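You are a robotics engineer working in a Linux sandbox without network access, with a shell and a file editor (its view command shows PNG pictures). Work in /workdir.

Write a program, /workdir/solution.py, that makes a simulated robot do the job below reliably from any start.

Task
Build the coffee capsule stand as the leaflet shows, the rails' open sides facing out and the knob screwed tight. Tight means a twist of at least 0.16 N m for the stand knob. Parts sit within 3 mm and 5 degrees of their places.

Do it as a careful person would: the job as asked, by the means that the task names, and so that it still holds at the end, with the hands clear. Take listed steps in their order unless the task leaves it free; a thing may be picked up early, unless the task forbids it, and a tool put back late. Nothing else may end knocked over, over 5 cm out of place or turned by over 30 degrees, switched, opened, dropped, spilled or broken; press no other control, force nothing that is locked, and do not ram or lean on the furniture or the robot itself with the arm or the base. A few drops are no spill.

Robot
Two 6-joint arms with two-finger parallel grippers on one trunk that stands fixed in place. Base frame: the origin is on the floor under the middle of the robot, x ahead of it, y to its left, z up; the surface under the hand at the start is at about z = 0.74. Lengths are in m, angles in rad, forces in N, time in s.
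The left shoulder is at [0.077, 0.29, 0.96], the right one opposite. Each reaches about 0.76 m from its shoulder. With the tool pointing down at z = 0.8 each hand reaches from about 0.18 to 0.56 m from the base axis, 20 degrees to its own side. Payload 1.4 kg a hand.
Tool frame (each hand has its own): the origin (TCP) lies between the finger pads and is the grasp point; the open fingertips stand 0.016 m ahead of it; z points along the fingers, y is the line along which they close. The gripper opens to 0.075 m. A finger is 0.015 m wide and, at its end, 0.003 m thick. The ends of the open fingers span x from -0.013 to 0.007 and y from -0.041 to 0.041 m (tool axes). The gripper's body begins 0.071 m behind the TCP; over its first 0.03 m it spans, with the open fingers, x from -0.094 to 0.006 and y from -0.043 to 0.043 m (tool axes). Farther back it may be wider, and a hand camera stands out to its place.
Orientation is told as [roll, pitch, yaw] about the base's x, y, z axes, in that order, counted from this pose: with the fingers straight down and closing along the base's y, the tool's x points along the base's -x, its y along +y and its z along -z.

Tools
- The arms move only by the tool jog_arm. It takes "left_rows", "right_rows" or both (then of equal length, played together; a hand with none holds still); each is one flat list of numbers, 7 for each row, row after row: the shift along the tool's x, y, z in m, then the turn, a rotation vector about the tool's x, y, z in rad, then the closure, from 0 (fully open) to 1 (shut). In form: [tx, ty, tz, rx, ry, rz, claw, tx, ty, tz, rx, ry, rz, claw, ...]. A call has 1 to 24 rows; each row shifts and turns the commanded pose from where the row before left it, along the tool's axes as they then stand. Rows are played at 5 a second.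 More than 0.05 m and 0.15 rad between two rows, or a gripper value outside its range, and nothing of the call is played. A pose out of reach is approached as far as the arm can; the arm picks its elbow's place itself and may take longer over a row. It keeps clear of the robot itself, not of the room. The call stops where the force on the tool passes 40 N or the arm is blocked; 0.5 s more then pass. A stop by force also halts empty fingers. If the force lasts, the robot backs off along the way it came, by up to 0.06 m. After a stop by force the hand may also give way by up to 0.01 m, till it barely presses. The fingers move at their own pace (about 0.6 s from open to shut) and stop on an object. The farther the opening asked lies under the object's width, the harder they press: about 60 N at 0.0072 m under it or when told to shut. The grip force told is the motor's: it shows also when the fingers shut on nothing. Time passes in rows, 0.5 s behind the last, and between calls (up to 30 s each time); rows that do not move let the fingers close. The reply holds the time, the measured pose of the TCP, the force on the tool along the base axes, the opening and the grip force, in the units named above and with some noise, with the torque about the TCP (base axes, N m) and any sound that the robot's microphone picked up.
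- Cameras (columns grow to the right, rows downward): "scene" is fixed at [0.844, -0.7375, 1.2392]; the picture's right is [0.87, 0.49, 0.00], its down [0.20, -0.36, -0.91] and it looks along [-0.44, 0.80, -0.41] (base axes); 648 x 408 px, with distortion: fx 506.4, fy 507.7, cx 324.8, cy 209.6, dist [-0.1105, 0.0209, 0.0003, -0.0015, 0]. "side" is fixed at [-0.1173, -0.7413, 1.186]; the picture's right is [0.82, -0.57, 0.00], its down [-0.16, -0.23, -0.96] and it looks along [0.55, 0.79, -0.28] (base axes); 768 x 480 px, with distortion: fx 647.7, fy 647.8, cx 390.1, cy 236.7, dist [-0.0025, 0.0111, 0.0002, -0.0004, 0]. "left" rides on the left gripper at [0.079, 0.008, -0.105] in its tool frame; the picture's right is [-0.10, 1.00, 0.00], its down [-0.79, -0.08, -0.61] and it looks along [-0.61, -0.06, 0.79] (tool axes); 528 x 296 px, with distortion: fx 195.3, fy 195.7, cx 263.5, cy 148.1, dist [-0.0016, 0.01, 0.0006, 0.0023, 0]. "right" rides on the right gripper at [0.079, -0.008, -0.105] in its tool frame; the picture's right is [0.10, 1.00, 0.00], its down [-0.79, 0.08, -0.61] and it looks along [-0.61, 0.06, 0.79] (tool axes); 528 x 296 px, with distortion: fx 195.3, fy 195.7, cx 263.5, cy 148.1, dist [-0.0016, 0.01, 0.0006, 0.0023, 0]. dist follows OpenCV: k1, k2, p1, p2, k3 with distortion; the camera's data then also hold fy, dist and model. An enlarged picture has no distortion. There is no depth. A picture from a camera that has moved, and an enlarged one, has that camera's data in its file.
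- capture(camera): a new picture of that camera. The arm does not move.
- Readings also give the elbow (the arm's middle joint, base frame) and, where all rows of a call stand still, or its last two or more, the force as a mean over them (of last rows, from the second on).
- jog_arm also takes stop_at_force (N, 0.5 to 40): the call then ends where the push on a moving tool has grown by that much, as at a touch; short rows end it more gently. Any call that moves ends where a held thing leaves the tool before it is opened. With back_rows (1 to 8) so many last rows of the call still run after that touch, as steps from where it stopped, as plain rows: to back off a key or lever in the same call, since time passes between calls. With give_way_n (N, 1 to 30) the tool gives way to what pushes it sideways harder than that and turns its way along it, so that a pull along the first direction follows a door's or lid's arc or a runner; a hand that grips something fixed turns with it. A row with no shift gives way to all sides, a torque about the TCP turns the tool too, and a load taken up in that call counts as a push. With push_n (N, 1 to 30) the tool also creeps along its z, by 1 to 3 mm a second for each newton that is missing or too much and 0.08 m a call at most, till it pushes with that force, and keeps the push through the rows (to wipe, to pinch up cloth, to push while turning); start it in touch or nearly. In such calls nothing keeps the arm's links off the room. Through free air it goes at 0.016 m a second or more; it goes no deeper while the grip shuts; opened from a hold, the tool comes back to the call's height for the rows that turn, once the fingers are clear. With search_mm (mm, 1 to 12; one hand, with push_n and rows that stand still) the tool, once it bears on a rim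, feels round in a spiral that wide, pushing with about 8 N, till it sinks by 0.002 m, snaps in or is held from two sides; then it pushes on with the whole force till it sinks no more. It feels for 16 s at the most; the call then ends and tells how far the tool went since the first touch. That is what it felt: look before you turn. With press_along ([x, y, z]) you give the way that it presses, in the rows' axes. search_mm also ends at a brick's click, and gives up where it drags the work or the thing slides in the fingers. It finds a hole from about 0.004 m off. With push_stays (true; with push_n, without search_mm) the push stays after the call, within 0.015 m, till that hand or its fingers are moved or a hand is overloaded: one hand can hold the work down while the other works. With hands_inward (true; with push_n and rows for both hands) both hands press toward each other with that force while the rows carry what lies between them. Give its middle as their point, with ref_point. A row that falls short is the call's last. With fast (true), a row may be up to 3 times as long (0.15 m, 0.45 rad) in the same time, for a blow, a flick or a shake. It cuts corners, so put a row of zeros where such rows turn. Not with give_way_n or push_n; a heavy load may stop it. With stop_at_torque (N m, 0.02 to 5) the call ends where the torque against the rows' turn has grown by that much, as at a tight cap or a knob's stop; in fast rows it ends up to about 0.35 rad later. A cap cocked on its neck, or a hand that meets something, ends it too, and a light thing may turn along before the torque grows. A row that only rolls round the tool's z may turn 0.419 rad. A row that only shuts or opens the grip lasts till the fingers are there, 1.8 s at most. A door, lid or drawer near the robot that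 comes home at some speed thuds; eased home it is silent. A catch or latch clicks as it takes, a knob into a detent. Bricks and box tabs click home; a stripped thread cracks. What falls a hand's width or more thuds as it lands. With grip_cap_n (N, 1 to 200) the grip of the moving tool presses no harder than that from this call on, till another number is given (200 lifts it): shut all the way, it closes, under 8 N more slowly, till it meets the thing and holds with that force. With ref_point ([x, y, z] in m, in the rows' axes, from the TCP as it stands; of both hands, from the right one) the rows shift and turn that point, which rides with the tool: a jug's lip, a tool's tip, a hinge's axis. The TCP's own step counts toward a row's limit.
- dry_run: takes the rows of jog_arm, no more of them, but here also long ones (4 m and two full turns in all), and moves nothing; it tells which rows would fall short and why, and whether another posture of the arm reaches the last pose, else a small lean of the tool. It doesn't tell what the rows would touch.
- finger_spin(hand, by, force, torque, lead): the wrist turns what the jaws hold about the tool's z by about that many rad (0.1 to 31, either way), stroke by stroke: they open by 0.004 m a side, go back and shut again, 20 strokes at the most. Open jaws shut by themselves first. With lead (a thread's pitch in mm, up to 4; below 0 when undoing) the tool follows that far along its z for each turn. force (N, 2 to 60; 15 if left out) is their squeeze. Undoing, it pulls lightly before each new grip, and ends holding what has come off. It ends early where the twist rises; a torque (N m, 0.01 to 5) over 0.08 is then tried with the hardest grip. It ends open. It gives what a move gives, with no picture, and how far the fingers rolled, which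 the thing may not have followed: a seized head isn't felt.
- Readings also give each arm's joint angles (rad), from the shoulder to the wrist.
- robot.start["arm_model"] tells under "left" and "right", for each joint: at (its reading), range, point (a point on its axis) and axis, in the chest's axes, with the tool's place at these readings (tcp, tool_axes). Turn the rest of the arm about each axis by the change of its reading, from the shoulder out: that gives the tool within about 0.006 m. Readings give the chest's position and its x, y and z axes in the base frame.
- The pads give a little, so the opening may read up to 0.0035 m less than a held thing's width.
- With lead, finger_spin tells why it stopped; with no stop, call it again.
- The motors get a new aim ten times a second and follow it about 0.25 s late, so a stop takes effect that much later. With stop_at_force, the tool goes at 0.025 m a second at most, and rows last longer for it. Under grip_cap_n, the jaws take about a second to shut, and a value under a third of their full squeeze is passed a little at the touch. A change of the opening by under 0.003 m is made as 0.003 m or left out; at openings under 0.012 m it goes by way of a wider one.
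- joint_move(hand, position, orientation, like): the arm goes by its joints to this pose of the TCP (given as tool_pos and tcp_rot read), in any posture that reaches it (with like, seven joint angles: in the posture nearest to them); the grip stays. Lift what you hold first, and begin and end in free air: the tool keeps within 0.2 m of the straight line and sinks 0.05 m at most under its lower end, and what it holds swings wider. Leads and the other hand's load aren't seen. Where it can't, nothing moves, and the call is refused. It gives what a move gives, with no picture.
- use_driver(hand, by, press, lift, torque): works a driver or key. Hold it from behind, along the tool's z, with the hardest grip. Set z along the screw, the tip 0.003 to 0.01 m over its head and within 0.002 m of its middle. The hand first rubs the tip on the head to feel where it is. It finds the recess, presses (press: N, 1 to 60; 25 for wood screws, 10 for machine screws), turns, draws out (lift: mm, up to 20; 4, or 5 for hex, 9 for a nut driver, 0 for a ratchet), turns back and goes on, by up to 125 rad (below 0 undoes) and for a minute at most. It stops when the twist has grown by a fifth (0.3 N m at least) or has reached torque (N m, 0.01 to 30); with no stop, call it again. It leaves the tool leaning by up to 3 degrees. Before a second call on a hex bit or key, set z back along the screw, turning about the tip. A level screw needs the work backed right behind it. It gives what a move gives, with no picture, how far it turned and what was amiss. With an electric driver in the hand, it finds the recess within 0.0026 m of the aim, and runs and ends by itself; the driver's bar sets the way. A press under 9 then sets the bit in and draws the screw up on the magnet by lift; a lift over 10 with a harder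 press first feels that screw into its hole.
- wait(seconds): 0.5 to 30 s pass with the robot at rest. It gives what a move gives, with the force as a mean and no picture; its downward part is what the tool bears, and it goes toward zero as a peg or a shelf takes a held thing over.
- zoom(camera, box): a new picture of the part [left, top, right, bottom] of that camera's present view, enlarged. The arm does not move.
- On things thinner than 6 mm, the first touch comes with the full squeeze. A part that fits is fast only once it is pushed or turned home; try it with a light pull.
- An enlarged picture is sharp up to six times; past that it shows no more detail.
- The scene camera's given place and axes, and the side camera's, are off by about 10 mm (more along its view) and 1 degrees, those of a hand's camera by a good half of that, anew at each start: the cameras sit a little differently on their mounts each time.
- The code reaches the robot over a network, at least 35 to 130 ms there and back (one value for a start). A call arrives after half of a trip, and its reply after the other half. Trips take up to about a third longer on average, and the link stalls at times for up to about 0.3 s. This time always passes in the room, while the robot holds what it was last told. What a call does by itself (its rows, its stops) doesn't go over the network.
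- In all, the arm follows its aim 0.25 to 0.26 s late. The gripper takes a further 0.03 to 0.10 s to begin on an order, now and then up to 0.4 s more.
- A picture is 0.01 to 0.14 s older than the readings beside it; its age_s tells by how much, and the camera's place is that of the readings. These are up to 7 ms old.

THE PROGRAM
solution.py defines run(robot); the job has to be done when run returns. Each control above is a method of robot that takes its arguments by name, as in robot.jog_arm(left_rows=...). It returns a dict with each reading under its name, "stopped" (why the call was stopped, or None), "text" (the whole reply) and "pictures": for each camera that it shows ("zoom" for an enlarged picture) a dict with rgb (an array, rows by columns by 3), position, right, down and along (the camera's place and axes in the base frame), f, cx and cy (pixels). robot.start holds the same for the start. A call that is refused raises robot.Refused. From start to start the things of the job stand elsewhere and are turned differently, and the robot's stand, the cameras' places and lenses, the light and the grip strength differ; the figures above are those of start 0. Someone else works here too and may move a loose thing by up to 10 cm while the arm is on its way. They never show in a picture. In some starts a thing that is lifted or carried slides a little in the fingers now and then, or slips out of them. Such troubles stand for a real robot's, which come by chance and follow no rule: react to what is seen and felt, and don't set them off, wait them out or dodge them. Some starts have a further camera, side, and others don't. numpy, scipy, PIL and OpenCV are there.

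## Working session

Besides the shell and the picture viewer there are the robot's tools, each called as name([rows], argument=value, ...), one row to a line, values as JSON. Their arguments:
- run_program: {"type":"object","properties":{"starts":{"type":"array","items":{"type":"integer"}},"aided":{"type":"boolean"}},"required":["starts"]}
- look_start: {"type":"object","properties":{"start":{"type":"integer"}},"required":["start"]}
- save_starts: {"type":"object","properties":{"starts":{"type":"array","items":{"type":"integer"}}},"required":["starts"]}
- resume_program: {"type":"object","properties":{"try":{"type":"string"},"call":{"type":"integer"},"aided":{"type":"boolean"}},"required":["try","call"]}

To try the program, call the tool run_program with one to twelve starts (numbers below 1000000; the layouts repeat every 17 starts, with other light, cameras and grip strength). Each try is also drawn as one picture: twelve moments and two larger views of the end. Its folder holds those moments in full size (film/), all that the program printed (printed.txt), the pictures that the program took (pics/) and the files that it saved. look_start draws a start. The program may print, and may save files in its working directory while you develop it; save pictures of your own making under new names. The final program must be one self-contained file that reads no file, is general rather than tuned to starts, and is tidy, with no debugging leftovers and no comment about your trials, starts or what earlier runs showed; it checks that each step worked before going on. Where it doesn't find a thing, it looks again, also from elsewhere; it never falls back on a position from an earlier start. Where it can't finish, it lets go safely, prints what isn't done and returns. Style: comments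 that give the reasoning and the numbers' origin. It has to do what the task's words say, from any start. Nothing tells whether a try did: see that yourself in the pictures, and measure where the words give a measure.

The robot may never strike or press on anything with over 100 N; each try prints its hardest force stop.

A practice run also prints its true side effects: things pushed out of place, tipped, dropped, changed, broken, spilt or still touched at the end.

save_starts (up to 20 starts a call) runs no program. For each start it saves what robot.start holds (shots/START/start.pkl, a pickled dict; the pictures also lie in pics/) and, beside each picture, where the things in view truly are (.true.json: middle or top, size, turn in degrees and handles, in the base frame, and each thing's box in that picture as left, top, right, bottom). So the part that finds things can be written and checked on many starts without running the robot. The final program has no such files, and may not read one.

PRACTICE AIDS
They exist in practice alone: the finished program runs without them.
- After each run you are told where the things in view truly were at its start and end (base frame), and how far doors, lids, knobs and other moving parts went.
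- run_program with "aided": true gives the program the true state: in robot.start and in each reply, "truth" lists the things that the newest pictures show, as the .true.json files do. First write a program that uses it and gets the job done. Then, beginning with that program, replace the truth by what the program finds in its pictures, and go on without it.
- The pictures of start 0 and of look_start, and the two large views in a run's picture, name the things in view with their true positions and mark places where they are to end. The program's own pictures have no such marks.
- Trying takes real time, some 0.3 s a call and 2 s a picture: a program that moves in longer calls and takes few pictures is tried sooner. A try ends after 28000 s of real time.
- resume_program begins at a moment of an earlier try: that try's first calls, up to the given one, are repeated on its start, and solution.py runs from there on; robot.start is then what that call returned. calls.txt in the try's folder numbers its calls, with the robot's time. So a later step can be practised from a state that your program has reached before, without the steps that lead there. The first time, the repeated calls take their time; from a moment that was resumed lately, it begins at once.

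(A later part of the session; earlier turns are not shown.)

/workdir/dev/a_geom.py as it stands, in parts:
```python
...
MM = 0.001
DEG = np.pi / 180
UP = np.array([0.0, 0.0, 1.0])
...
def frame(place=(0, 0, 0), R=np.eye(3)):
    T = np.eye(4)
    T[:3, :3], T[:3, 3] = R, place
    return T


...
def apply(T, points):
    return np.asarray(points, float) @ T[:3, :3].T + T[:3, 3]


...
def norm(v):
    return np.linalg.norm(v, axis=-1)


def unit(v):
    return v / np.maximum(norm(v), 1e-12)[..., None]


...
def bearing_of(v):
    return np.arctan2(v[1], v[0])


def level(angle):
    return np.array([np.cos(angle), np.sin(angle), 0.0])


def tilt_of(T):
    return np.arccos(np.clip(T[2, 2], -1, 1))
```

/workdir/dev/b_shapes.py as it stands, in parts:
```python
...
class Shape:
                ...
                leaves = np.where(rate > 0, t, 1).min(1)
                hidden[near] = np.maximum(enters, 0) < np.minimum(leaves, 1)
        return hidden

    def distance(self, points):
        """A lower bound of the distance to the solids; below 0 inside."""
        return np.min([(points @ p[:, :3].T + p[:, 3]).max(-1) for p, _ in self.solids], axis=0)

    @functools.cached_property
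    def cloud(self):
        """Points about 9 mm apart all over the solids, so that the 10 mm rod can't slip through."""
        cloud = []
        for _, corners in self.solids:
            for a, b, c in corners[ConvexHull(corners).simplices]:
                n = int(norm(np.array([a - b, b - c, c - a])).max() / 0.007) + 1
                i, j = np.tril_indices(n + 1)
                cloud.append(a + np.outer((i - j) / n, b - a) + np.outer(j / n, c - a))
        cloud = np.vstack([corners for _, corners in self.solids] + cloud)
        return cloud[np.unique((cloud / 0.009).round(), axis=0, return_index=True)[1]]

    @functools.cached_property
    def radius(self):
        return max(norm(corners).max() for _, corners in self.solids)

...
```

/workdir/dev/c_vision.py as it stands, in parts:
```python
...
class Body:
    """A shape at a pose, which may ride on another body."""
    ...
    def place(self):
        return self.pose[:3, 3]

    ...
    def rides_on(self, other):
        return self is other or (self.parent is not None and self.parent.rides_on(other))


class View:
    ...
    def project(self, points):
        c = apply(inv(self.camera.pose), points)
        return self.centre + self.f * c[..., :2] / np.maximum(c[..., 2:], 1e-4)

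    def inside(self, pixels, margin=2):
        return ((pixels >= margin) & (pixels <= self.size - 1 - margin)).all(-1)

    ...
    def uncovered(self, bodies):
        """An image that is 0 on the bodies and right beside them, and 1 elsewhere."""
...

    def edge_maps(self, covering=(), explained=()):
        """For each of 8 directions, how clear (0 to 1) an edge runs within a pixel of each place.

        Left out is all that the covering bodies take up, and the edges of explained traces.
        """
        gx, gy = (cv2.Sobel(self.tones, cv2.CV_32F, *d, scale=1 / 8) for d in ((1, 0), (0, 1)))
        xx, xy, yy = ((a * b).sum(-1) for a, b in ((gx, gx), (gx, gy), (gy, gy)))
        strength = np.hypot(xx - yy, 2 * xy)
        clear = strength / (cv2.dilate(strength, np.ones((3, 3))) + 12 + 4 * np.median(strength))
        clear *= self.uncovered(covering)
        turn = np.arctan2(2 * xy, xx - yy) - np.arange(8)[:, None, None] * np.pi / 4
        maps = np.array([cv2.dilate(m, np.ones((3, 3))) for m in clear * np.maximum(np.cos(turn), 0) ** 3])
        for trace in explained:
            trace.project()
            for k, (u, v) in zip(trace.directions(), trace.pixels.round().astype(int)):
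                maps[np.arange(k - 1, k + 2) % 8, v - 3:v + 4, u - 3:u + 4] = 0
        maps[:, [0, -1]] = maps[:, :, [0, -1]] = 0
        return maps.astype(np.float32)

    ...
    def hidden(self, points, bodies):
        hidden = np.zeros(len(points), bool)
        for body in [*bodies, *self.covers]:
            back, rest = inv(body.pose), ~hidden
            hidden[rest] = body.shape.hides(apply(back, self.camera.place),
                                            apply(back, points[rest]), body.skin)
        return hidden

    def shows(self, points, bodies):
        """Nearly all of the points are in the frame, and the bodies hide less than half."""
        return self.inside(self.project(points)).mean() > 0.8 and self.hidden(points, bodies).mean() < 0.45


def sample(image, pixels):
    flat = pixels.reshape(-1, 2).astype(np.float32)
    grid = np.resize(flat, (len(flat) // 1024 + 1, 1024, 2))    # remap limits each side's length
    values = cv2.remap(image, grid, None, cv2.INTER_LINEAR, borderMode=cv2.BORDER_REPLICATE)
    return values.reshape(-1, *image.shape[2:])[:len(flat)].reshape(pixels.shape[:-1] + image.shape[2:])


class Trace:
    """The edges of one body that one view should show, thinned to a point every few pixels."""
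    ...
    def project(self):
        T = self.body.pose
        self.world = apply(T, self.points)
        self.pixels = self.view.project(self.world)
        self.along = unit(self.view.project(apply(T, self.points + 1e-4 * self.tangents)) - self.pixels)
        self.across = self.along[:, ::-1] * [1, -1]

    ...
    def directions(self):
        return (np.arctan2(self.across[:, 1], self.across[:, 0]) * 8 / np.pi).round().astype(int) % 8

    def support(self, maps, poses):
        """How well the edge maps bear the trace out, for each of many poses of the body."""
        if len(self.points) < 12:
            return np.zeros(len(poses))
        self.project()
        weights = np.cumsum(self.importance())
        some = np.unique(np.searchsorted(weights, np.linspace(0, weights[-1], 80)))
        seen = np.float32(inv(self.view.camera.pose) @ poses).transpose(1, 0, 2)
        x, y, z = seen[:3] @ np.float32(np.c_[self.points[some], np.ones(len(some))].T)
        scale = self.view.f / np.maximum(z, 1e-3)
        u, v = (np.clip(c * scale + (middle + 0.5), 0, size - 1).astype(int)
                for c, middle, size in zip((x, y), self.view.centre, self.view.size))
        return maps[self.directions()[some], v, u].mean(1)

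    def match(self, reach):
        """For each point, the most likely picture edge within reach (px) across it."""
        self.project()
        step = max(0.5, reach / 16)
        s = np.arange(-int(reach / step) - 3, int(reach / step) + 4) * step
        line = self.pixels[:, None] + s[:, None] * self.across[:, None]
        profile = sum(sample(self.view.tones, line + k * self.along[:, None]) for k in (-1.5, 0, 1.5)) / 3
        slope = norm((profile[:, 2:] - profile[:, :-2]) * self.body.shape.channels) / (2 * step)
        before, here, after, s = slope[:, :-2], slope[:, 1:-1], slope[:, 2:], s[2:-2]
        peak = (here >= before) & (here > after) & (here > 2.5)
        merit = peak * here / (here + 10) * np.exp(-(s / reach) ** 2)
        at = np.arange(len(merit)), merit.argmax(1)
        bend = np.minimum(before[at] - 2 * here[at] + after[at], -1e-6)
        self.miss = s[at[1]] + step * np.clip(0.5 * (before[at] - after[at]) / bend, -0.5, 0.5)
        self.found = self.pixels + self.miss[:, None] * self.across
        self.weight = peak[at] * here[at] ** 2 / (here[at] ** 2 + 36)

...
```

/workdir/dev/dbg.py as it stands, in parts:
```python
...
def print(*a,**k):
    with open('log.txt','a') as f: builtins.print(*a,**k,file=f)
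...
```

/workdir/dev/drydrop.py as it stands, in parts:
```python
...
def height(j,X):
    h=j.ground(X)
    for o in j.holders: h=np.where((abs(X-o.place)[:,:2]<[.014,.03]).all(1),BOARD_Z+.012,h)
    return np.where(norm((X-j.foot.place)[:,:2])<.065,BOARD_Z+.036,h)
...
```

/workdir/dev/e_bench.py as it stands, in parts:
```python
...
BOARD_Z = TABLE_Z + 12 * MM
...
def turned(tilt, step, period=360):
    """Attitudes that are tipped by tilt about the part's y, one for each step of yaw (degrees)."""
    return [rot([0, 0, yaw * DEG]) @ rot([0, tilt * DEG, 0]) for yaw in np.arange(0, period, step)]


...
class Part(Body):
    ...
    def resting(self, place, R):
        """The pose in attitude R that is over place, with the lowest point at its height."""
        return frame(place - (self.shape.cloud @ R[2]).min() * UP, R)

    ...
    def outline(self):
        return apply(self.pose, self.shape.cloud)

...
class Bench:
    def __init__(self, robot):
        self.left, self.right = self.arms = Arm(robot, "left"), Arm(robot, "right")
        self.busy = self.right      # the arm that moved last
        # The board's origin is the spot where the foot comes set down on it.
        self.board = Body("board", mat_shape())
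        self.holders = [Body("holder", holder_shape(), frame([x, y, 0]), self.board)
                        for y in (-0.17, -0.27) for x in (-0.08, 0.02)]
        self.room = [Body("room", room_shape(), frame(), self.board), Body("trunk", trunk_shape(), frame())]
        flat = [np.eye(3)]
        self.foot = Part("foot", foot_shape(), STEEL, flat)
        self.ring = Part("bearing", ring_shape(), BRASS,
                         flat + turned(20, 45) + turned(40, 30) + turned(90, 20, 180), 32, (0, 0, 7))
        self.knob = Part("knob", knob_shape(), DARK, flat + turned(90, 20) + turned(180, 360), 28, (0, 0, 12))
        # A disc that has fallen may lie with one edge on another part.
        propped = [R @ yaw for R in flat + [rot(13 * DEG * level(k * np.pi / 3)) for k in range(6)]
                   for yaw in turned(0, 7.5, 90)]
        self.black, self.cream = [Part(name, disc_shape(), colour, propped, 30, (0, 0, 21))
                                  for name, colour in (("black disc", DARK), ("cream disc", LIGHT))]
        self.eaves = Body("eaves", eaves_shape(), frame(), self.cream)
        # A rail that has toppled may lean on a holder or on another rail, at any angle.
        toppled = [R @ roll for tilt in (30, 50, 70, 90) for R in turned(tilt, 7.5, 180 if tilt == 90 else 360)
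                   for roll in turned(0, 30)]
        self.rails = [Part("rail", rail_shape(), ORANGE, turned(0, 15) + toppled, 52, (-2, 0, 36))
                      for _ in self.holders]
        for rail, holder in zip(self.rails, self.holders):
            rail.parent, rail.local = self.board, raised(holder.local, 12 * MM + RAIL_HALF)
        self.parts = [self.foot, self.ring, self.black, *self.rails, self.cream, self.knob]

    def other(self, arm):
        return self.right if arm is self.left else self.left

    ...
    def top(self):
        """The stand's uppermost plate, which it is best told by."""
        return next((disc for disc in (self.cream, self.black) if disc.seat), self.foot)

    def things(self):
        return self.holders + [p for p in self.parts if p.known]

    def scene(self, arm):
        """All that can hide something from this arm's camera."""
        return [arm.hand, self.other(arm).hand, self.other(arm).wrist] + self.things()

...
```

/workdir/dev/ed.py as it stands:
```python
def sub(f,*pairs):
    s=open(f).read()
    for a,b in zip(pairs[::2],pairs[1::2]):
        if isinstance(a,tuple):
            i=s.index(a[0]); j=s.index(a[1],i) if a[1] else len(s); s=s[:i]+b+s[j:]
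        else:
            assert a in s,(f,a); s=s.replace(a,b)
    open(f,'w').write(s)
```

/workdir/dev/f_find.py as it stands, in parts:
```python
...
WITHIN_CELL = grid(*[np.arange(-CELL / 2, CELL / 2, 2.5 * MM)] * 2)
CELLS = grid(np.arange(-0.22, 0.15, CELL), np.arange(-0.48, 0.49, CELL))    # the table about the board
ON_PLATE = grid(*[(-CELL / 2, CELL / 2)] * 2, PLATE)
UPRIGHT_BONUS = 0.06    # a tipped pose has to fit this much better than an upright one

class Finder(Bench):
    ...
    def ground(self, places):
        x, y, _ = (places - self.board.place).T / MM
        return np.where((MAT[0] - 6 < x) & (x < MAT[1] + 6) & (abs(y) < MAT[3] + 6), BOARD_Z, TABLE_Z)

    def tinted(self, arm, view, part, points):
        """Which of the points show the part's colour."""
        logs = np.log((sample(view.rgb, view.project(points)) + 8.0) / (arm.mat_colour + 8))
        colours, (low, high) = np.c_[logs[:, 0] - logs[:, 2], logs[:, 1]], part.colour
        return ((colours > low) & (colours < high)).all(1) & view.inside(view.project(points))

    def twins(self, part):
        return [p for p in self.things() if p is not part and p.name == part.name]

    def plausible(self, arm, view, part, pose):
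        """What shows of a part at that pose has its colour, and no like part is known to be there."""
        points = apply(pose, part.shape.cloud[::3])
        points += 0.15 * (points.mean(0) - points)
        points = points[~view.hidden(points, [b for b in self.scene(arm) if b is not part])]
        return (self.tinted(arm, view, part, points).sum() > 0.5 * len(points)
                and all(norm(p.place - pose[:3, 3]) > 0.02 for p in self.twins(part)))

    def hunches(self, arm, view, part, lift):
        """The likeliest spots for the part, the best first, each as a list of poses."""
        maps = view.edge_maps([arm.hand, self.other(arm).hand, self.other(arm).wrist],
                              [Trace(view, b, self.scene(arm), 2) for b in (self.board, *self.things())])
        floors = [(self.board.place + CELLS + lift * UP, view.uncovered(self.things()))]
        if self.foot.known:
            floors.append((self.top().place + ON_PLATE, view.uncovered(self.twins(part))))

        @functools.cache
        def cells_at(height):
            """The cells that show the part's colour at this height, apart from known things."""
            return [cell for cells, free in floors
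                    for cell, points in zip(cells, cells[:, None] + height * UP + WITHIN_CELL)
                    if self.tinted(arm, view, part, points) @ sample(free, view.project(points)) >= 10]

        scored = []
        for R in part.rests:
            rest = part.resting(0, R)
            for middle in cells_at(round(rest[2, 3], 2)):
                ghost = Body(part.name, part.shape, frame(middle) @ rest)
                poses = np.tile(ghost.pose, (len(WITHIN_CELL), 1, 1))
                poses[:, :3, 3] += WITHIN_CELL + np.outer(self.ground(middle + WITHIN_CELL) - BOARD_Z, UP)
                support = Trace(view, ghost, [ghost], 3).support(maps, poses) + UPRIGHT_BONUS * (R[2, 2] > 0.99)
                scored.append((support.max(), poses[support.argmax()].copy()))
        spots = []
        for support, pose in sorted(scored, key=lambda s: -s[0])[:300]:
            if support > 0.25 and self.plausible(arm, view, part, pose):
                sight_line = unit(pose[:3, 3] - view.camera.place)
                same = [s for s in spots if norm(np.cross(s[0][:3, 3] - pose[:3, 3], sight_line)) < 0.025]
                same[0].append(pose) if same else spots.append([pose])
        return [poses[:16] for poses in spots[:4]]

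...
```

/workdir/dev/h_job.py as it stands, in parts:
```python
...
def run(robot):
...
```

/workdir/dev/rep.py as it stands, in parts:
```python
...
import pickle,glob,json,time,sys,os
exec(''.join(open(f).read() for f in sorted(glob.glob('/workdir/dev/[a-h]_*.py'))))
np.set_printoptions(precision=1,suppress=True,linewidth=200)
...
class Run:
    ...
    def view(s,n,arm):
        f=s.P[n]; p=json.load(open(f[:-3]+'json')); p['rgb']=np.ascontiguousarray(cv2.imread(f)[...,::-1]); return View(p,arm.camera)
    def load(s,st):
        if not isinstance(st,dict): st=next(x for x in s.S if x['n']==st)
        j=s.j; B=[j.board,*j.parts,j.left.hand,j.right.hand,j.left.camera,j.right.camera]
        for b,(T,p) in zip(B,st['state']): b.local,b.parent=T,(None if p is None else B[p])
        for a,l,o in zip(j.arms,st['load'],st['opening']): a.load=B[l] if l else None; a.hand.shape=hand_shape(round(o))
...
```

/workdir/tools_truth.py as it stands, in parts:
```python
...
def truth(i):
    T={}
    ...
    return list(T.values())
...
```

```bash
cd /workdir/dev && cat > t24.py <<'E'
from rep import *
name=sys.argv[1]; r=Run(name); j=r.j
f=open(r.d+'/truth.pkl','rb'); TR={}
while True:
    try: n,tag,t=pickle.load(f); TR[n]=t
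    except EOFError: break
for k,st in enumerate(r.S):
    if st['n'] not in map(int,sys.argv[2:]) or not st['parts'] or any(v is not None for v in st['parts'].values()): continue
    arm,V,parts=r.load(st); part=next(iter(parts))
    for d in (j.ring,j.black,j.cream): d.seat=d.parent is j.foot
    T=TR[st['n']]; foot=[t for t in T if 'work board' in t['name']]
    if foot: off=np.r_[np.array(foot[0]['centre'][:2])+[.03,0]-j.board.place[:2],0]
    rails=[t for t in T if 'rail' in t['name'] and 10<t['tilt']<170]
    print(st['n'],[(t['centre'],t['yaw'],t['tilt'],t['foot_top_z']) for t in rails],[((p.place+off)/MM).round() for p in j.rails if p.known])
    for lift in (0,.011,.025):
        H=j.hunches(arm,V[0],part,lift)
        for i,h in enumerate(H): print('   ',lift,i,len(h),[(((p[:3,3]+off)/MM).round().astype(int).tolist(),round(tilt_of(p)/DEG),round(bearing_of(p[:3,2])/DEG),round(p[2,0],1)) for p in h[:3]])
E
python3 t24.py 032_start13 339 347 354 | sed 's/np.float64//g' | cut -c1-260; ./../rng 032_start13 334 400 | grep " try" | cut -c1-100 | awk '{k=$1; c[k]++; if (c[k]<=3) print}'
```

```text
347 [([0.561, -0.007, 0.765], -66.0, 93, [0.751, 0.778]), ([0.506, 0.018, 0.789], -4.0, 80, [0.771, 0.807]), ([0.514, -0.09, 0.77], -80.0, 80, [0.751, 0.788])] [array([468., 105., 844.]), array([561.,  -9., 762.]), array([515., -90., 768.])]
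    0 0 16 [([525, 13, 795], 70, -112, (-0.5)), ([542, 40, 778], 90, 82, (0.5)), ([508, -18, 812], 30, 172, (-0.5))]
    0 1 5 [([508, -28, 812], 30, 165, (-0.5)), ([510, -25, 812], 30, 165, (0.5)), ([510, -28, 813], 30, 135, (0.4))]
    0 2 1 [([500, 10, 787], 70, 98, (-0.8))]
    0 3 2 [([500, 46, 831], 70, -105, (-0.5)), ([510, 44, 813], 90, 90, (-0.5))]
    0.011 0 16 [([530, 25, 787], 90, 82, (-0.5)), ([532, 28, 789], 90, 82, (0.5)), ([535, 32, 787], 90, 75, (-0.5))]
    0.011 1 13 [([500, -25, 823], 30, 172, (-0.5)), ([500, -30, 823], 30, 165, (-0.5)), ([503, -28, 823], 30, 165, (0.5))]
    0.011 2 11 [([672, -13, 814], 30, -135, (-0.4)), ([678, -8, 814], 30, -142, (-0.4)), ([672, -10, 814], 30, -142, (0.4))]
    0.011 3 2 [([500, 46, 831], 70, -105, (-0.5)), ([510, 44, 813], 90, 90, (-0.5))]
    0.025 0 16 [([675, -3, 822], 50, 180, (-0.0)), ([675, -5, 822], 50, -173, (0.0)), ([668, -3, 822], 50, -173, (-0.0))]
    0.025 1 5 [([520, 7, 803], 90, 82, (0.5)), ([492, -30, 837], 30, 180, (-0.5)), ([492, 2, 834], 50, -120, (0.4))]
    0.025 2 1 [([500, 46, 831], 70, -105, (-0.5))]
    0.025 3 1 [([550, -13, 815], 70, -173, (0.8))]
354 [([0.561, -0.007, 0.765], -66.0, 93, [0.751, 0.778]), ([0.506, 0.018, 0.789], -4.0, 80, [0.771, 0.807]), ([0.514, -0.09, 0.77], -80.0, 80, [0.751, 0.788])] [array([468., 105., 844.]), array([561.,  -9., 762.]), array([515., -90., 768.])]
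    0 0 16 [([465, 10, 804], 50, -150, (0.7)), ([460, 15, 804], 50, -158, (0.7)), ([462, 18, 802], 50, -158, (-0.7))]
    0 1 16 [([522, 23, 787], 70, -120, (-0.8)), ([497, 5, 820], 0, 0, (0.0)), ([522, 18, 790], 70, -120, (0.8))]
    0 2 16 [([497, -8, 816], 30, 7, (0.2)), ([495, -8, 812], 30, 15, (0.5)), ([487, -3, 813], 30, -15, (0.4))]
    0 3 2 [([483, 41, 834], 50, -165, (0.8)), ([505, 50, 790], 70, -142, (0.8))]
    0.011 0 12 [([452, 18, 815], 50, -158, (0.7)), ([460, 7, 813], 50, -158, (-0.7)), ([457, 25, 815], 50, -150, (0.7))]
    0.011 1 15 [([660, -10, 808], 50, 180, (-0.0)), ([675, 5, 811], 30, -173, (-0.5)), ([675, -5, 808], 50, 172, (-0.0))]
    0.011 2 15 [([495, -3, 815], 50, -173, (0.7)), ([497, 5, 813], 50, -165, (-0.7)), ([497, 20, 813], 50, -150, (-0.7))]
    0.011 3 1 [([483, 41, 834], 50, -165, (0.8))]
    0.025 0 10 [([447, 7, 827], 50, -158, (-0.7)), ([450, 28, 829], 50, -158, (0.7)), ([445, 15, 827], 50, -150, (-0.7))]
    0.025 1 16 [([648, -8, 822], 50, 180, (-0.0)), ([665, 2, 825], 30, -173, (-0.5)), ([650, 0, 825], 30, 180, (-0.5))]
    0.025 2 14 [([485, 10, 829], 50, -165, (0.7)), ([495, 5, 824], 50, 142, (-0.7)), ([485, 18, 827], 50, -158, (-0.7))]
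    0.025 3 2 [([495, 42, 822], 50, -165, (0.8)), ([483, 41, 834], 50, -165, (0.8))]
 [342] try rail [543.9 19.1 771.3] tilt 88.2 yaw 169 0.70 2
 [342] try rail [532.4 20. 791.9] tilt 67.6 yaw -11 0.66 2
 [344] try rail [508.1 17.6 786.9] tilt 79.7 yaw -87 0.81 2
 [344] try rail [508.9 17.4 786.9] tilt 79.2 yaw -101 0.79 2
 [344] try rail [515.1 17.3 772.9] tilt 90.0 yaw -8 0.72 2
 [356] try rail [506.8 17.4 787.8] tilt 99.4 yaw -72 0.70 3
 [367] try rail [523.4 23.4 802.5] tilt 52.4 yaw -13 0.67 2
 [367] try rail [532.7 13.5 790.4] tilt 66.9 yaw -13 0.66 2
 [367] try rail [520.8 9.4 802. ] tilt 48.3 yaw -13 0.66 2
 [369] try rail [518.2 -0.2 802.4] tilt 53.3 yaw -13 0.66 2
 [369] try rail [517.4 -1.9 802.9] tilt 53.4 yaw -13 0.65 2
 [369] try rail [507.7 18.1 786.3] tilt 78.5 yaw -51 0.65 2
 [370] try rail [493.1 33. 774.9] tilt 91.4 yaw -11 0.68 2
 [380] try rail [478.1 -25.7 815.7] tilt 27.0 yaw -6 0.67 2
 [380] try rail [478.3 -25.2 815.1] tilt 28.6 yaw -6 0.65 2
 [392] try rail [471.5 37.8 811.9] tilt 31.4 yaw 171 0.68 3
 [392] try rail [471.4 37.1 811.9] tilt 31.5 yaw 171 0.69 3
```

```bash
cd /workdir/dev && python3 - <<'E'
from ed import sub
sub('e_bench.py',"""        toppled = [R @ roll for tilt in (30, 50, 70, 90) for R in turned(tilt, 7.5, 180 if tilt == 90 else 360)
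                   for roll in turned(0, 30)]""","""        toppled = [R @ roll for tilt in (30, 50, 65, 75, 83, 90) for R in turned(tilt, 7.5, 180 if tilt == 90 else 360)
                   for roll in turned(0, 30)]""")
E
(OMP_NUM_THREADS=1 python3 t24.py 032_start13 347 354 379 | sed 's/np.float64//g' | grep -v "^ *0[.0-9]* [23]" | cut -c1-230 > /tmp/a.log &) ; OMP_NUM_THREADS=1 python3 t24.py 032_start10 368 376 383 394 | sed 's/np.float64//g' | grep -v "^ *0.025" | cut -c1-230; sleep 20; cat /tmp/a.log
```

```text
368 [([0.337, -0.128, 0.772], -91.0, 76, [0.75, 0.794]), ([0.485, -0.103, 0.772], -43.0, 96, [0.751, 0.793]), ([0.408, -0.152, 0.771], -23.0, 90, [0.764, 0.779])] [array([367.,  49., 844.]), array([ 333., -126.,  772.]), array([ 4
    0 0 16 [([462, -142, 816], 30, -165, (0.2)), ([458, -142, 816], 30, -150, (0.2)), ([462, -148, 816], 30, -158, (-0.2))]
    0 1 15 [([442, -163, 815], 30, 75, (-0.2)), ([433, -170, 815], 30, 68, (0.3)), ([440, -163, 800], 65, -150, (0.5))]
    0 2 16 [([458, -118, 817], 30, -120, (0.0)), ([458, -103, 778], 90, 45, (0.0)), ([460, -115, 817], 30, -120, (0.0))]
    0 3 5 [([477, -85, 820], 0, 0, (0.0)), ([477, -82, 820], 0, 0, (0.0)), ([488, -105, 815], 30, 98, (-0.2))]
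    0.011 0 16 [([458, -140, 827], 30, -150, (0.2)), ([462, -140, 827], 30, -165, (0.2)), ([455, -148, 827], 30, -158, (0.2))]
    0.011 1 14 [([438, -113, 796], 83, 45, (-0.0)), ([458, -103, 796], 83, 45, (0.0)), ([448, -105, 789], 90, 45, (-0.0))]
    0.011 2 16 [([435, -165, 826], 30, 75, (-0.2)), ([433, -168, 811], 65, -150, (0.5)), ([438, -168, 826], 30, 75, (0.3))]
    0.011 3 16 [([450, -105, 827], 30, -142, (-0.2)), ([460, -108, 828], 30, -120, (0.0)), ([458, -113, 828], 30, -128, (0.0))]
376 [([0.337, -0.128, 0.772], -91.0, 76, [0.75, 0.794]), ([0.485, -0.103, 0.772], -43.0, 96, [0.751, 0.793]), ([0.408, -0.152, 0.771], -23.0, 90, [0.764, 0.779])] [array([367.,  49., 844.]), array([ 333., -126.,  772.]), array([ 4
    0 0 16 [([458, -97, 797], 50, 158, (0.8)), ([455, -90, 797], 50, 165, (0.8)), ([458, -100, 797], 50, 150, (0.8))]
    0 1 13 [([480, -78, 794], 65, -158, (0.8)), ([475, -75, 794], 65, -150, (0.8)), ([470, -73, 791], 65, -142, (-0.8))]
    0 2 8 [([442, -125, 788], 65, 90, (-0.8)), ([425, -105, 794], 65, 82, (0.8)), ([438, -123, 788], 65, 82, (-0.8))]
    0 3 2 [([405, -103, 788], 65, 75, (-0.8)), ([410, -92, 786], 75, -165, (0.8))]
    0.011 0 16 [([450, -73, 808], 50, 165, (0.8)), ([448, -85, 808], 50, 158, (0.8)), ([445, -82, 808], 50, 165, (-0.8))]
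    0.011 1 16 [([440, -100, 799], 65, 105, (-0.8)), ([440, -103, 799], 65, 105, (-0.8)), ([445, -108, 805], 65, 105, (0.8))]
    0.011 2 3 [([433, -128, 799], 65, 98, (-0.8)), ([435, -128, 805], 65, 98, (0.8)), ([425, -135, 805], 65, 90, (0.8))]
    0.011 3 1 [([402, -82, 797], 75, -165, (0.8))]
383 [([0.337, -0.128, 0.772], -91.0, 76, [0.75, 0.794]), ([0.485, -0.103, 0.772], -43.0, 96, [0.751, 0.793]), ([0.408, -0.152, 0.771], -23.0, 90, [0.764, 0.779])] [array([367.,  49., 844.]), array([ 333., -126.,  772.]), array([ 4
    0 0 16 [([472, -85, 802], 50, -158, (-0.7)), ([462, -92, 804], 50, 112, (0.7)), ([480, -97, 802], 50, 180, (-0.7))]
    0 1 14 [([467, -125, 799], 50, 120, (-0.7)), ([460, -125, 799], 50, 105, (-0.7)), ([450, -132, 799], 50, 98, (-0.7))]
    0 2 14 [([475, -40, 804], 50, -165, (0.7)), ([495, -53, 794], 65, -165, (0.8)), ([490, -63, 799], 50, 98, (-0.7))]
    0 3 4 [([430, -105, 813], 30, 105, (-0.4)), ([442, -87, 804], 50, 98, (0.7)), ([430, -97, 813], 30, 120, (-0.4))]
    0.011 0 16 [([460, -97, 810], 50, 120, (-0.7)), ([465, -78, 813], 50, -158, (-0.7)), ([460, -87, 815], 50, 120, (0.7))]
    0.011 1 14 [([467, -55, 813], 50, 180, (-0.7)), ([462, -53, 815], 50, -173, (0.7)), ([472, -45, 815], 50, 180, (0.7))]
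    0.011 2 6 [([448, -123, 815], 50, 112, (0.7)), ([442, -132, 810], 50, 105, (-0.7)), ([448, -120, 810], 50, 112, (-0.7))]
    0.011 3 1 [([435, -75, 810], 50, 98, (-0.7))]
394 [([0.337, -0.128, 0.772], -91.0, 76, [0.75, 0.794]), ([0.485, -0.103, 0.772], -43.0, 96, [0.751, 0.793]), ([0.408, -0.152, 0.771], -23.0, 90, [0.764, 0.779])] [array([367.,  49., 844.]), array([ 333., -126.,  772.]), array([ 4
    0 0 16 [([448, -158, 816], 30, -150, (0.2)), ([458, -150, 808], 50, -135, (-0.4)), ([458, -150, 809], 50, -142, (0.4))]
    0 1 14 [([482, -123, 800], 65, -135, (0.5)), ([482, -118, 800], 65, -128, (0.5)), ([488, -108, 809], 50, 75, (0.4))]
    0 2 10 [([410, -185, 820], 0, 0, (0.0)), ([408, -183, 820], 0, 0, (0.0)), ([415, -175, 798], 65, -105, (-0.5))]
    0 3 16 [([433, -105, 771], 90, 112, (0.9)), ([420, -113, 786], 75, -45, (0.8)), ([415, -125, 783], 65, -30, (0.9))]
    0.011 0 16 [([455, -150, 820], 50, -142, (0.4)), ([460, -148, 820], 50, -142, (0.4)), ([455, -145, 820], 50, -135, (0.4))]
    0.011 1 15 [([410, -173, 823], 30, -158, (-0.5)), ([400, -190, 831], 0, 0, (0.0)), ([418, -158, 828], 30, -112, (0.0))]
    0.011 2 16 [([418, -110, 797], 75, -45, (0.8)), ([428, -108, 782], 90, 112, (0.9)), ([420, -113, 785], 75, -45, (1.0))]
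    0.011 3 4 [([480, -113, 820], 50, 75, (0.4)), ([518, -100, 789], 90, 45, (-0.0)), ([518, -100, 789], 90, 38, (-0.0))]
347 [([0.561, -0.007, 0.765], -66.0, 93, [0.751, 0.778]), ([0.506, 0.018, 0.789], -4.0, 80, [0.771, 0.807]), ([0.514, -0.09, 0.77], -80.0, 80, [0.751, 0.788])] [array([468., 105., 844.]), array([561.,  -9., 762.]), array([515., -9
    0 0 16 [([525, 7, 798], 65, -120, (-0.5)), ([542, 40, 778], 90, 82, (0.5)), ([508, -18, 812], 30, 172, (-0.5))]
    0 1 2 [([508, -28, 812], 30, 165, (-0.5)), ([510, -28, 813], 30, 135, (0.4))]
    0.011 0 16 [([530, 25, 787], 90, 82, (-0.5)), ([532, 28, 789], 90, 82, (0.5)), ([520, 5, 801], 75, -112, (-0.5))]
    0.011 1 13 [([500, -25, 823], 30, 172, (-0.5)), ([500, -30, 823], 30, 165, (-0.5)), ([503, -28, 823], 30, 165, (0.5))]
    0.025 0 16 [([675, -3, 822], 50, 180, (-0.0)), ([675, -5, 822], 50, -173, (0.0)), ([668, -3, 822], 50, -173, (-0.0))]
    0.025 1 10 [([512, -5, 808], 83, -105, (-0.5)), ([518, 2, 810], 83, 82, (0.5)), ([520, 7, 803], 90, 82, (0.5))]
354 [([0.561, -0.007, 0.765], -66.0, 93, [0.751, 0.778]), ([0.506, 0.018, 0.789], -4.0, 80, [0.771, 0.807]), ([0.514, -0.09, 0.77], -80.0, 80, [0.751, 0.788])] [array([468., 105., 844.]), array([561.,  -9., 762.]), array([515., -9
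    0 0 16 [([465, 10, 804], 50, -150, (0.7)), ([460, 15, 804], 50, -158, (0.7)), ([462, 18, 802], 50, -158, (-0.7))]
    0 1 16 [([520, 25, 791], 65, -128, (-0.8)), ([518, 23, 794], 65, -128, (0.8)), ([497, 5, 820], 0, 0, (0.0))]
    0.011 0 15 [([452, 18, 815], 50, -158, (0.7)), ([460, 7, 813], 50, -158, (-0.7)), ([457, 25, 815], 50, -150, (0.7))]
    0.011 1 10 [([660, -10, 808], 50, 180, (-0.0)), ([675, 5, 811], 30, -173, (-0.5)), ([675, -5, 808], 50, 172, (-0.0))]
    0.025 0 16 [([678, 10, 813], 65, -165, (0.0)), ([672, -8, 813], 65, 180, (0.0)), ([648, -8, 822], 50, 180, (-0.0))]
    0.025 1 10 [([447, 7, 827], 50, -158, (-0.7)), ([450, 28, 829], 50, -158, (0.7)), ([445, 15, 827], 50, -150, (-0.7))]
379 [([0.561, -0.007, 0.765], -66.0, 93, [0.751, 0.778]), ([0.506, 0.018, 0.789], -4.0, 80, [0.771, 0.807]), ([0.514, -0.09, 0.77], -80.0, 80, [0.751, 0.788])] [array([468., 105., 844.]), array([561.,  -9., 762.]), array([515., -9
    0 0 16 [([465, -35, 809], 50, -112, (0.4)), ([467, -50, 816], 30, -120, (-0.2)), ([485, -47, 817], 30, -90, (0.0))]
    0 1 7 [([497, -55, 816], 30, -128, (-0.2)), ([497, -50, 816], 30, -128, (-0.2)), ([497, -15, 800], 65, -135, (0.5))]
    0.011 0 16 [([495, -50, 827], 30, -128, (-0.2)), ([495, -73, 827], 30, -128, (-0.2)), ([495, -8, 803], 75, -128, (0.5))]
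    0.011 1 15 [([462, -37, 820], 50, -112, (0.4)), ([465, -58, 827], 30, -120, (-0.2)), ([477, -25, 820], 50, -75, (0.0))]
    0.025 0 10 [([497, -55, 834], 50, -112, (0.4)), ([487, -80, 841], 30, -128, (-0.2)), ([497, -55, 833], 50, -112, (-0.4))]
    0.025 1 1 [([515, 49, 818], 83, 90, (-0.5))]
```

```bash
cd /workdir/dev && mkdir -p old14 && cp [a-h]_*.py old14/ && sed -i 's/for tilt in (30, 50, 65, 75, 83, 90)/for tilt in (30, 50, 70, 90)/' old14/e_bench.py && sed -i "s#glob.glob('/workdir/dev/\[a-h\]_\*.py')#glob.glob('/workdir/dev/'+os.environ.get('SRC','')+'/[a-h]_*.py')#" rep.py && head -4 rep.py && python3 - <<'E'
from ed import sub
sub('e_bench.py',"for tilt in (30, 50, 65, 75, 83, 90)","for tilt in (35, 55, 70, 80, 90)")
sub('c_vision.py',
'''    def inside(self, pixels, margin=2):''','''    def raster(self, points, poses):
        """(rows, columns) of a body's points for each of many poses; those outside land on the border."""
        seen = np.float32(inv(self.camera.pose) @ poses).transpose(1, 0, 2)
        x, y, z = seen[:3] @ np.float32(np.c_[points, np.ones(len(points))].T)
        scale = self.f / np.maximum(z, 1e-3)
        return tuple(np.clip(c * scale + (middle + 0.5), 0, size - 1).astype(int)
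                     for c, middle, size in zip((x, y), self.centre, self.size))[::-1]

    def inside(self, pixels, margin=2):''',
("        seen = np.float32(inv(self.view.camera.pose) @ poses)","\n    def match"),
'''        return maps[self.directions()[some], *self.view.raster(self.points[some], poses)].mean(1)
''')
sub('f_find.py',
("    def tinted(self","    def twins"),
'''    def tinted(self, arm, part, rgb):
        """Which of the pixels have the part's colour."""
        red, green, blue = np.log((rgb + 8.0) / (arm.mat_colour + 8)).T
        colours, (low, high) = np.array([red - blue, green]).T, part.colour
        return ((colours > low) & (colours < high)).all(-1)

''',
'''        points = points[~view.hidden(points, [b for b in self.scene(arm) if b is not part])]
        return (self.tinted(arm, view, part, points).sum() > 0.5 * len(points)
''','''        pixels = view.project(points[~view.hidden(points, [b for b in self.scene(arm) if b is not part])])
        return (self.tinted(arm, part, sample(view.rgb, pixels))[view.inside(pixels)].sum() > 0.5 * len(pixels)
''',
("    def hunches(self","        spots = []"),
'''    def hunches(self, arm, view, part, lift):
        """The likeliest spots for the part, the best first, each as a list of poses.

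        A pose earns by the edges that it meets and by the area of the part's colour that it covers.
        """
        hands = [arm.hand, self.other(arm).hand, self.other(arm).wrist]
        maps = view.edge_maps(hands, [Trace(view, b, self.scene(arm), 2) for b in (self.board, *self.things())])
        tint = np.pad(2 * self.tinted(arm, part, view.rgb[1:-1, 1:-1]) - 1, 1).astype(np.float32)
        floors = [(self.board.place + CELLS + lift * UP, tint * view.uncovered(hands + self.things()))]
        if self.foot.known:
            floors.append((self.top().place + ON_PLATE, tint * view.uncovered(hands + self.twins(part))))

        @functools.cache
        def cells_at(height):
            """The cells that show the part's colour at this height, apart from known things."""
            return [(cell, spare) for cells, spare in floors for cell in cells
                    if (sample(spare, view.project(cell + height * UP + WITHIN_CELL)) > 0.5).sum() >= 10]

        scored = []
        for R in part.rests:
            rest = part.resting(0, R)
            for middle, spare in cells_at(round(rest[2, 3], 2)):
                ghost = Body(part.name, part.shape, frame(middle) @ rest)
                poses = np.tile(ghost.pose, (len(WITHIN_CELL), 1, 1))
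                poses[:, :3, 3] += WITHIN_CELL + np.outer(self.ground(middle + WITHIN_CELL) - BOARD_Z, UP)
                support = (Trace(view, ghost, [ghost], 3).support(maps, poses) + UPRIGHT_BONUS * (R[2, 2] > 0.99)
                           + COVER * view.covered(spare, ghost, poses))
                scored.append((support.max(), poses[support.argmax()].copy()))
''')
sub('f_find.py',"UPRIGHT_BONUS = 0.06 ","COVER = float(os.environ.get('COVER', 0.25))\nUPRIGHT_BONUS = 0.06 ")
sub('c_vision.py','''    def edge_maps(self''','''    def covered(self, image, body, poses):
        """The image's sum over the body's outline for poses near its own, with its radius as unit length."""
        hull = cv2.convexHull(np.float32(self.project(apply(body.pose, body.shape.cloud))))
        radius = self.f * body.shape.radius / apply(inv(self.camera.pose), body.place)[2]
        return cv2.contourArea(hull) / radius ** 2 * image[self.raster(body.shape.core, poses)].mean(1)

    def edge_maps(self''')
sub('b_shapes.py','''    @functools.cached_property
    def radius''','''    @functools.cached_property
    def core(self):
        """A few points spread evenly a little inside the outline."""
        points = self.cloud[np.linspace(0, len(self.cloud) - 1, 47).astype(int)]
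        return points + 0.15 * (points.mean(0) - points)

    @functools.cached_property
    def radius''')
sub('f_find.py','''        points = apply(pose, part.shape.cloud[::3])
        points += 0.15 * (points.mean(0) - points)
''','''        points = apply(pose, part.shape.core)
''')
E
cat > t25.py <<'E'
from rep import *
res=[]; t0=time.time()
for name in sys.argv[1:]:
  r=Run(name); j=r.j
  f=open(r.d+'/truth.pkl','rb'); TR={}
  while True:
    try: n,tag,t=pickle.load(f); TR[n]=t
    except EOFError: break
  cnt={}
  for k,st in enumerate(r.S):
    if not st['parts'] or any(v is not None for v in st['parts'].values()): continue
    arm,V,parts=r.load(st); part=next(iter(parts)); v=V[0]
    if part not in j.rails: continue
    for d in (j.ring,j.black,j.cream): d.seat=d.parent is j.foot
    T=TR[st['n']]; foot=[t for t in T if 'work board' in t['name']]
    if foot: off=np.r_[np.array(foot[0]['centre'][:2])+[.03,0]-j.board.place[:2],0]
    rails=[t for t in T if 'rail' in t['name'] and 10<t['tilt']<170 and all(norm(p.place+off-t['centre'])>.02 for p in j.rails if p.known)]
    def ends(t): return np.array(t['centre'])-off+np.outer(np.linspace(-.06,.06,7),level((t['yaw']+90)*DEG))
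    rails=[t for t in rails if v.shows(ends(t),j.scene(arm))]
    key=tuple(tuple(t['centre']) for t in rails); cnt[key]=cnt.get(key,0)+1
    if not rails or cnt[key]>3: continue
    H=j.hunches(arm,v,part,0); rank=None
    for i,h in enumerate(H):
        for m,p in enumerate(h):
            for t in rails:
                c=np.array(t['centre'])-off; s=unit(c-v.camera.place); o=apply(p,part.shape.cloud)[:,2]
                if rank is None and norm(np.cross(p[:3,3]-c,s))<.012 and abs(np.ptp(o)-np.ptp(t['foot_top_z']))<.018 and abs(tilt_of(p)/DEG-min(t['tilt'],180-t['tilt']))<12: rank=(i,m)
    res.append(rank); print(name[9:],st['n'],rank,end='; ',flush=True)
print('\nfound',sum(r is not None for r in res),'first',sum(r is not None and r[0]==0 and r[1]<6 for r in res),'of',len(res),'%.0fs each'%((time.time()-t0)/len(res)))
E
R="032_start10 032_start13 032_start8 032_start12"; (SRC=old14 OMP_NUM_THREADS=1 python3 t25.py $R > /tmp/a.log 2>&1 &); OMP_NUM_THREADS=1 python3 t25.py $R; cat /tmp/a.log
```

```text
"""replay of recorded states"""
import pickle,glob,json,time,sys,os
exec(''.join(open(f).read() for f in sorted(glob.glob('/workdir/dev/'+os.environ.get('SRC','')+'/[a-h]_*.py'))))
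np.set_printoptions(precision=1,suppress=True,linewidth=200)
10 266 (0, 1); 10 274 (0, 1); 10 305 (0, 9); 10 312 (0, 11); 10 319 (0, 9); 10 361 (0, 1); 10 368 (0, 3); 10 376 None; 10 459 (0, 0); 10 467 (0, 0); 10 476 (0, 0); 10 552 None; 10 560 (0, 0); 10 589 (0, 0); 10 596 (0, 1); 10 616 (0, 3); 10 623 (0, 0); 10 629 (0, 0); 10 960 (0, 0); 10 969 (0, 0); 10 976 (0, 0); 13 252 (0, 0); 13 259 (0, 0); 
Still running in the background as job /tmp/bash_jobs.1000/9126af07b8ce (pid 6396).
```

```bash
cat /tmp/bash_jobs.1000/9126af07b8ce/stdout; echo; echo OLD; cat /tmp/a.log
```

```text
"""replay of recorded states"""
import pickle,glob,json,time,sys,os
exec(''.join(open(f).read() for f in sorted(glob.glob('/workdir/dev/'+os.environ.get('SRC','')+'/[a-h]_*.py'))))
np.set_printoptions(precision=1,suppress=True,linewidth=200)
10 266 (0, 1); 10 274 (0, 1); 10 305 (0, 9); 10 312 (0, 11); 10 319 (0, 9); 10 361 (0, 1); 10 368 (0, 3); 10 376 None; 10 459 (0, 0); 10 467 (0, 0); 10 476 (0, 0); 10 552 None; 10 560 (0, 0); 10 589 (0, 0); 10 596 (0, 1); 10 616 (0, 3); 10 623 (0, 0); 10 629 (0, 0); 10 960 (0, 0); 10 969 (0, 0); 10 976 (0, 0); 13 252 (0, 0); 13 259 (0, 0); 13 288 (0, 2); 13 295 (0, 0); 13 303 (0, 15); 13 340 None; 13 347 None; 13 354 (0, 10); 13 452 (0, 13); 13 459 None; 13 466 (1, 1); 13 481 None; 13 521 None; 13 586 (0, 0); 13 595 (0, 0); 13 792 (1, 0); 13 799 None; 13 947 (0, 2); 13 954 None; 
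OLD
10 266 (0, 2); 10 274 (0, 0); 10 305 (1, 1); 10 312 None; 10 319 (0, 9); 10 361 (1, 1); 10 368 None; 10 376 None; 10 459 (0, 7); 10 467 (0, 2); 10 476 None; 10 552 (0, 0); 10 560 (0, 1); 10 589 (0, 0); 10 596 (0, 6); 10 616 (0, 2); 10 623 (0, 0); 10 629 (0, 0); 10 960 (0, 0); 10 969 (0, 0); 10 976 (0, 0); 13 252 (0, 1); 13 259 (0, 11); 13 288 (1, 5); 13 295 (0, 0); 13 303 None; 13 340 (3, 0); 13 347 None; 13 354 None; 13 452 (1, 14); 13 459 None; 13 466 None; 13 481 None; 13 521 None; 13 586 (1, 2); 13 595 (0, 3); 13 792 (2, 8); 13 799 None; 13 947 (2, 10); 13 954 None; 13 961 None; 13 1099 None; 13 1106 None; 13 1225 None; 13 1232 None; 13 1239 None; 13 1390 None; 13 1397 None; 13 1404 None; 8 242 (1, 0); 8 249 (0, 1); 
```

```bash
cd /workdir/dev && pkill -f t25.py; python3 - <<'E'
from ed import sub
sub('f_find.py',
("        tint = np.pad(","        spots = []"),
'''        # 1 where its colour shows and -1 where not; 0 on known things, but for the stand's plates.
        tint = np.pad(2 * self.tinted(arm, part, view.rgb[1:-1, 1:-1]) - 1, 1).astype(np.float32)
        tint *= view.uncovered(hands + [b for b in self.things() if b in self.rails or not b.rides_on(self.foot)])
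        cells = [*self.board.place + CELLS + lift * UP, *(self.top().place + ON_PLATE if self.foot.known else ())]

        @functools.cache
        def places_at(height):
            """Cell by cell, the places over which the part's colour shows at this height."""
            groups = (cell + WITHIN_CELL[sample(tint, view.project(cell + WITHIN_CELL + height * UP)) > 0.5]
                      for cell in cells)
            return [places + np.outer(self.ground(places) - BOARD_Z, UP) for places in groups if len(places) >= 10]

        scored = []
        for rest in (part.resting(0, R) for R in part.rests):
            for places in places_at(round(rest[2, 3], 2)):
                poses = np.tile(rest, (len(places), 1, 1))
                poses[:, :3, 3] += places
                cover = tint[view.raster(part.shape.core, poses)].mean(1)
                if cover.max() > 0.3:
                    ghost = Body(part.name, part.shape, poses[cover.argmax()])
                    support = (Trace(view, ghost, [ghost], 3).support(maps, poses) + COVER * view.area(ghost) * cover
                               + UPRIGHT_BONUS * (rest[2, 2] > 0.99))
                    scored.append((support.max(), poses[support.argmax()].copy()))
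''')
sub('c_vision.py',("    def covered(self","    def edge_maps"),'''    def area(self, body):
        """How large the body shows, with its own radius as the unit of length."""
        hull = cv2.convexHull(np.float32(self.project(apply(body.pose, body.shape.cloud))))
        return cv2.contourArea(hull) * (apply(inv(self.camera.pose), body.place)[2] / self.f / body.shape.radius) ** 2

''')
E
grep -n "twins" *.py | grep -v "^t\|^dr"
```

```text
f_find.py:105:    def twins(self, part):
f_find.py:113:                and all(norm(p.place - pose[:3, 3]) > 0.02 for p in self.twins(part)))
```

```bash
cd /workdir/dev && python3 - <<'E'
from ed import sub
sub('f_find.py',
("    def twins(self","    def plausible"),"",
"for p in self.twins(part)))","\n                        for p in self.things() if p is not part and p.name == part.name))",
"> 0.02 \n","> 0.02\n",
("        @functools.cache\n        def places_at","        spots = []"),
'''        @functools.cache
        def places_at(height):
            """The places on the ground in each cell that shows the part's colour at this height."""
            return [places + np.outer(self.ground(places) - BOARD_Z, UP) for places in cells[:, None] + WITHIN_CELL
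                    if (sample(tint, view.project(places + height * UP)) > 0.5).sum() >= 10]

        def cover(poses):
            return tint[view.raster(part.shape.core, poses)].mean(1)

        scored = []
        for rest in (part.resting(0, R) for R in part.rests):
            for places in places_at(round(rest[2, 3], 2)):
                poses = np.tile(rest, (len(places), 1, 1))
                poses[:, :3, 3] += places
                if cover(poses[::11]).max() > 0.2:
                    ghost = Body(part.name, part.shape, poses.mean(0))
                    support = (Trace(view, ghost, [ghost], 3).support(maps, poses)
                               + COVER * view.area(ghost) * cover(poses) + UPRIGHT_BONUS * (rest[2, 2] > 0.99))
                    scored.append((support.max(), poses[support.argmax()].copy()))
''',
"        cells = [*self.board.place + CELLS + lift * UP, *(self.top().place + ON_PLATE if self.foot.known else ())]\n",
"""        cells = self.board.place + CELLS + lift * UP
        if self.foot.known:
            cells = np.vstack([cells, self.top().place + ON_PLATE])
""")
E
cat > prof.py <<'E'
from rep import *
import cProfile,pstats
r=Run('032_start13'); j=r.j
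arm,V,parts=r.load(347); part=next(iter(parts))
for d in (j.ring,j.black,j.cream): d.seat=d.parent is j.foot
cProfile.run('H=j.hunches(arm,V[0],part,0)','/tmp/p'); pstats.Stats('/tmp/p').sort_stats('cumtime').print_stats(14)
for i,h in enumerate(H): print('   ',i,len(h),[(((p[:3,3])/MM).round().astype(int).tolist(),round(tilt_of(p)/DEG),round(bearing_of(p[:3,2])/DEG),float(round(p[2,0],1))) for p in h[:6]])
E
python3 prof.py | cut -c1-250 | tail -24
```

```text
   Ordered by: cumulative time
   List reduced from 226 to 14 due to restriction <14>

   ncalls  tottime  percall  cumtime  percall filename:lineno(function)
        1    0.000    0.000    2.508    2.508 {built-in method builtins.exec}
        1    0.000    0.000    2.508    2.508 <string>:1(<module>)
        1    0.103    0.103    2.508    2.508 <string>:1268(hunches)
    16657    0.153    0.000    1.118    0.000 <string>:1288(cover)
    16994    0.235    0.000    0.908    0.000 <string>:385(raster)
      466    0.011    0.000    0.636    0.001 <string>:445(hidden)
     2272    0.111    0.000    0.589    0.000 <string>:163(hides)
      116    0.001    0.000    0.374    0.003 <string>:1260(plausible)
      350    0.026    0.000    0.367    0.001 <string>:468(__init__)
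    50982    0.136    0.000    0.316    0.000 <string>:390(<genexpr>)
      337    0.057    0.000    0.179    0.001 <string>:494(support)


    0 16 [([537, 27, 788], 80, -105, 0.5), ([529, 14, 796], 70, -112, 0.5), ([539, 24, 776], 90, 82, -0.5), ([517, -6, 809], 35, 172, -0.6), ([544, 32, 776], 90, 75, -0.5), ([522, 24, 805], 55, -120, -0.4)]
    1 3 [([512, -26, 812], 35, -158, 0.5), ([512, -31, 810], 35, 135, 0.5), ([517, -13, 809], 35, -173, -0.6)]
    2 16 [([537, 72, 786], 80, -105, -0.5), ([542, 69, 776], 90, 90, -0.5), ([534, 69, 786], 80, -98, -0.5), ([529, 77, 786], 80, -90, -0.5), ([534, 72, 784], 80, 98, -0.5), ([522, 69, 795], 70, -98, -0.5)]
    3 2 [([672, -23, 802], 35, -165, -0.0), ([679, -33, 802], 35, -158, -0.0)]
```

```bash
cd /workdir/dev && cat > t26.py <<'E'
from rep import *
out=[]
for a in sys.argv[1:]:
    name,n=a.split(':'); r=Run('032_start'+name); j=r.j
    arm,V,parts=r.load([s for s in r.S if s['n']==int(n)][-1]); part=next(iter(parts)); v=V[0]
    l=np.log((v.rgb+8.)/(arm.mat_colour+8)); w=l[...,0]-l[...,2]
    im=np.zeros_like(v.rgb); im[w>.3]=(0,0,160); im[w>.4]=(0,160,0); im[w>.55]=(255,255,0); im[w>.7]=(255,0,0)
    out.append(np.hstack([v.rgb,im]))
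out+=[out[0]*0]*(len(out)%2); cv2.imwrite('/workdir/v/a.png',np.vstack([np.hstack(out[i:i+2]) for i in range(0,len(out),2)])[...,::-1])
E
python3 t26.py 13:347 13:340 10:552 10:376 12:409 13:459
```

```text
(no output)
```

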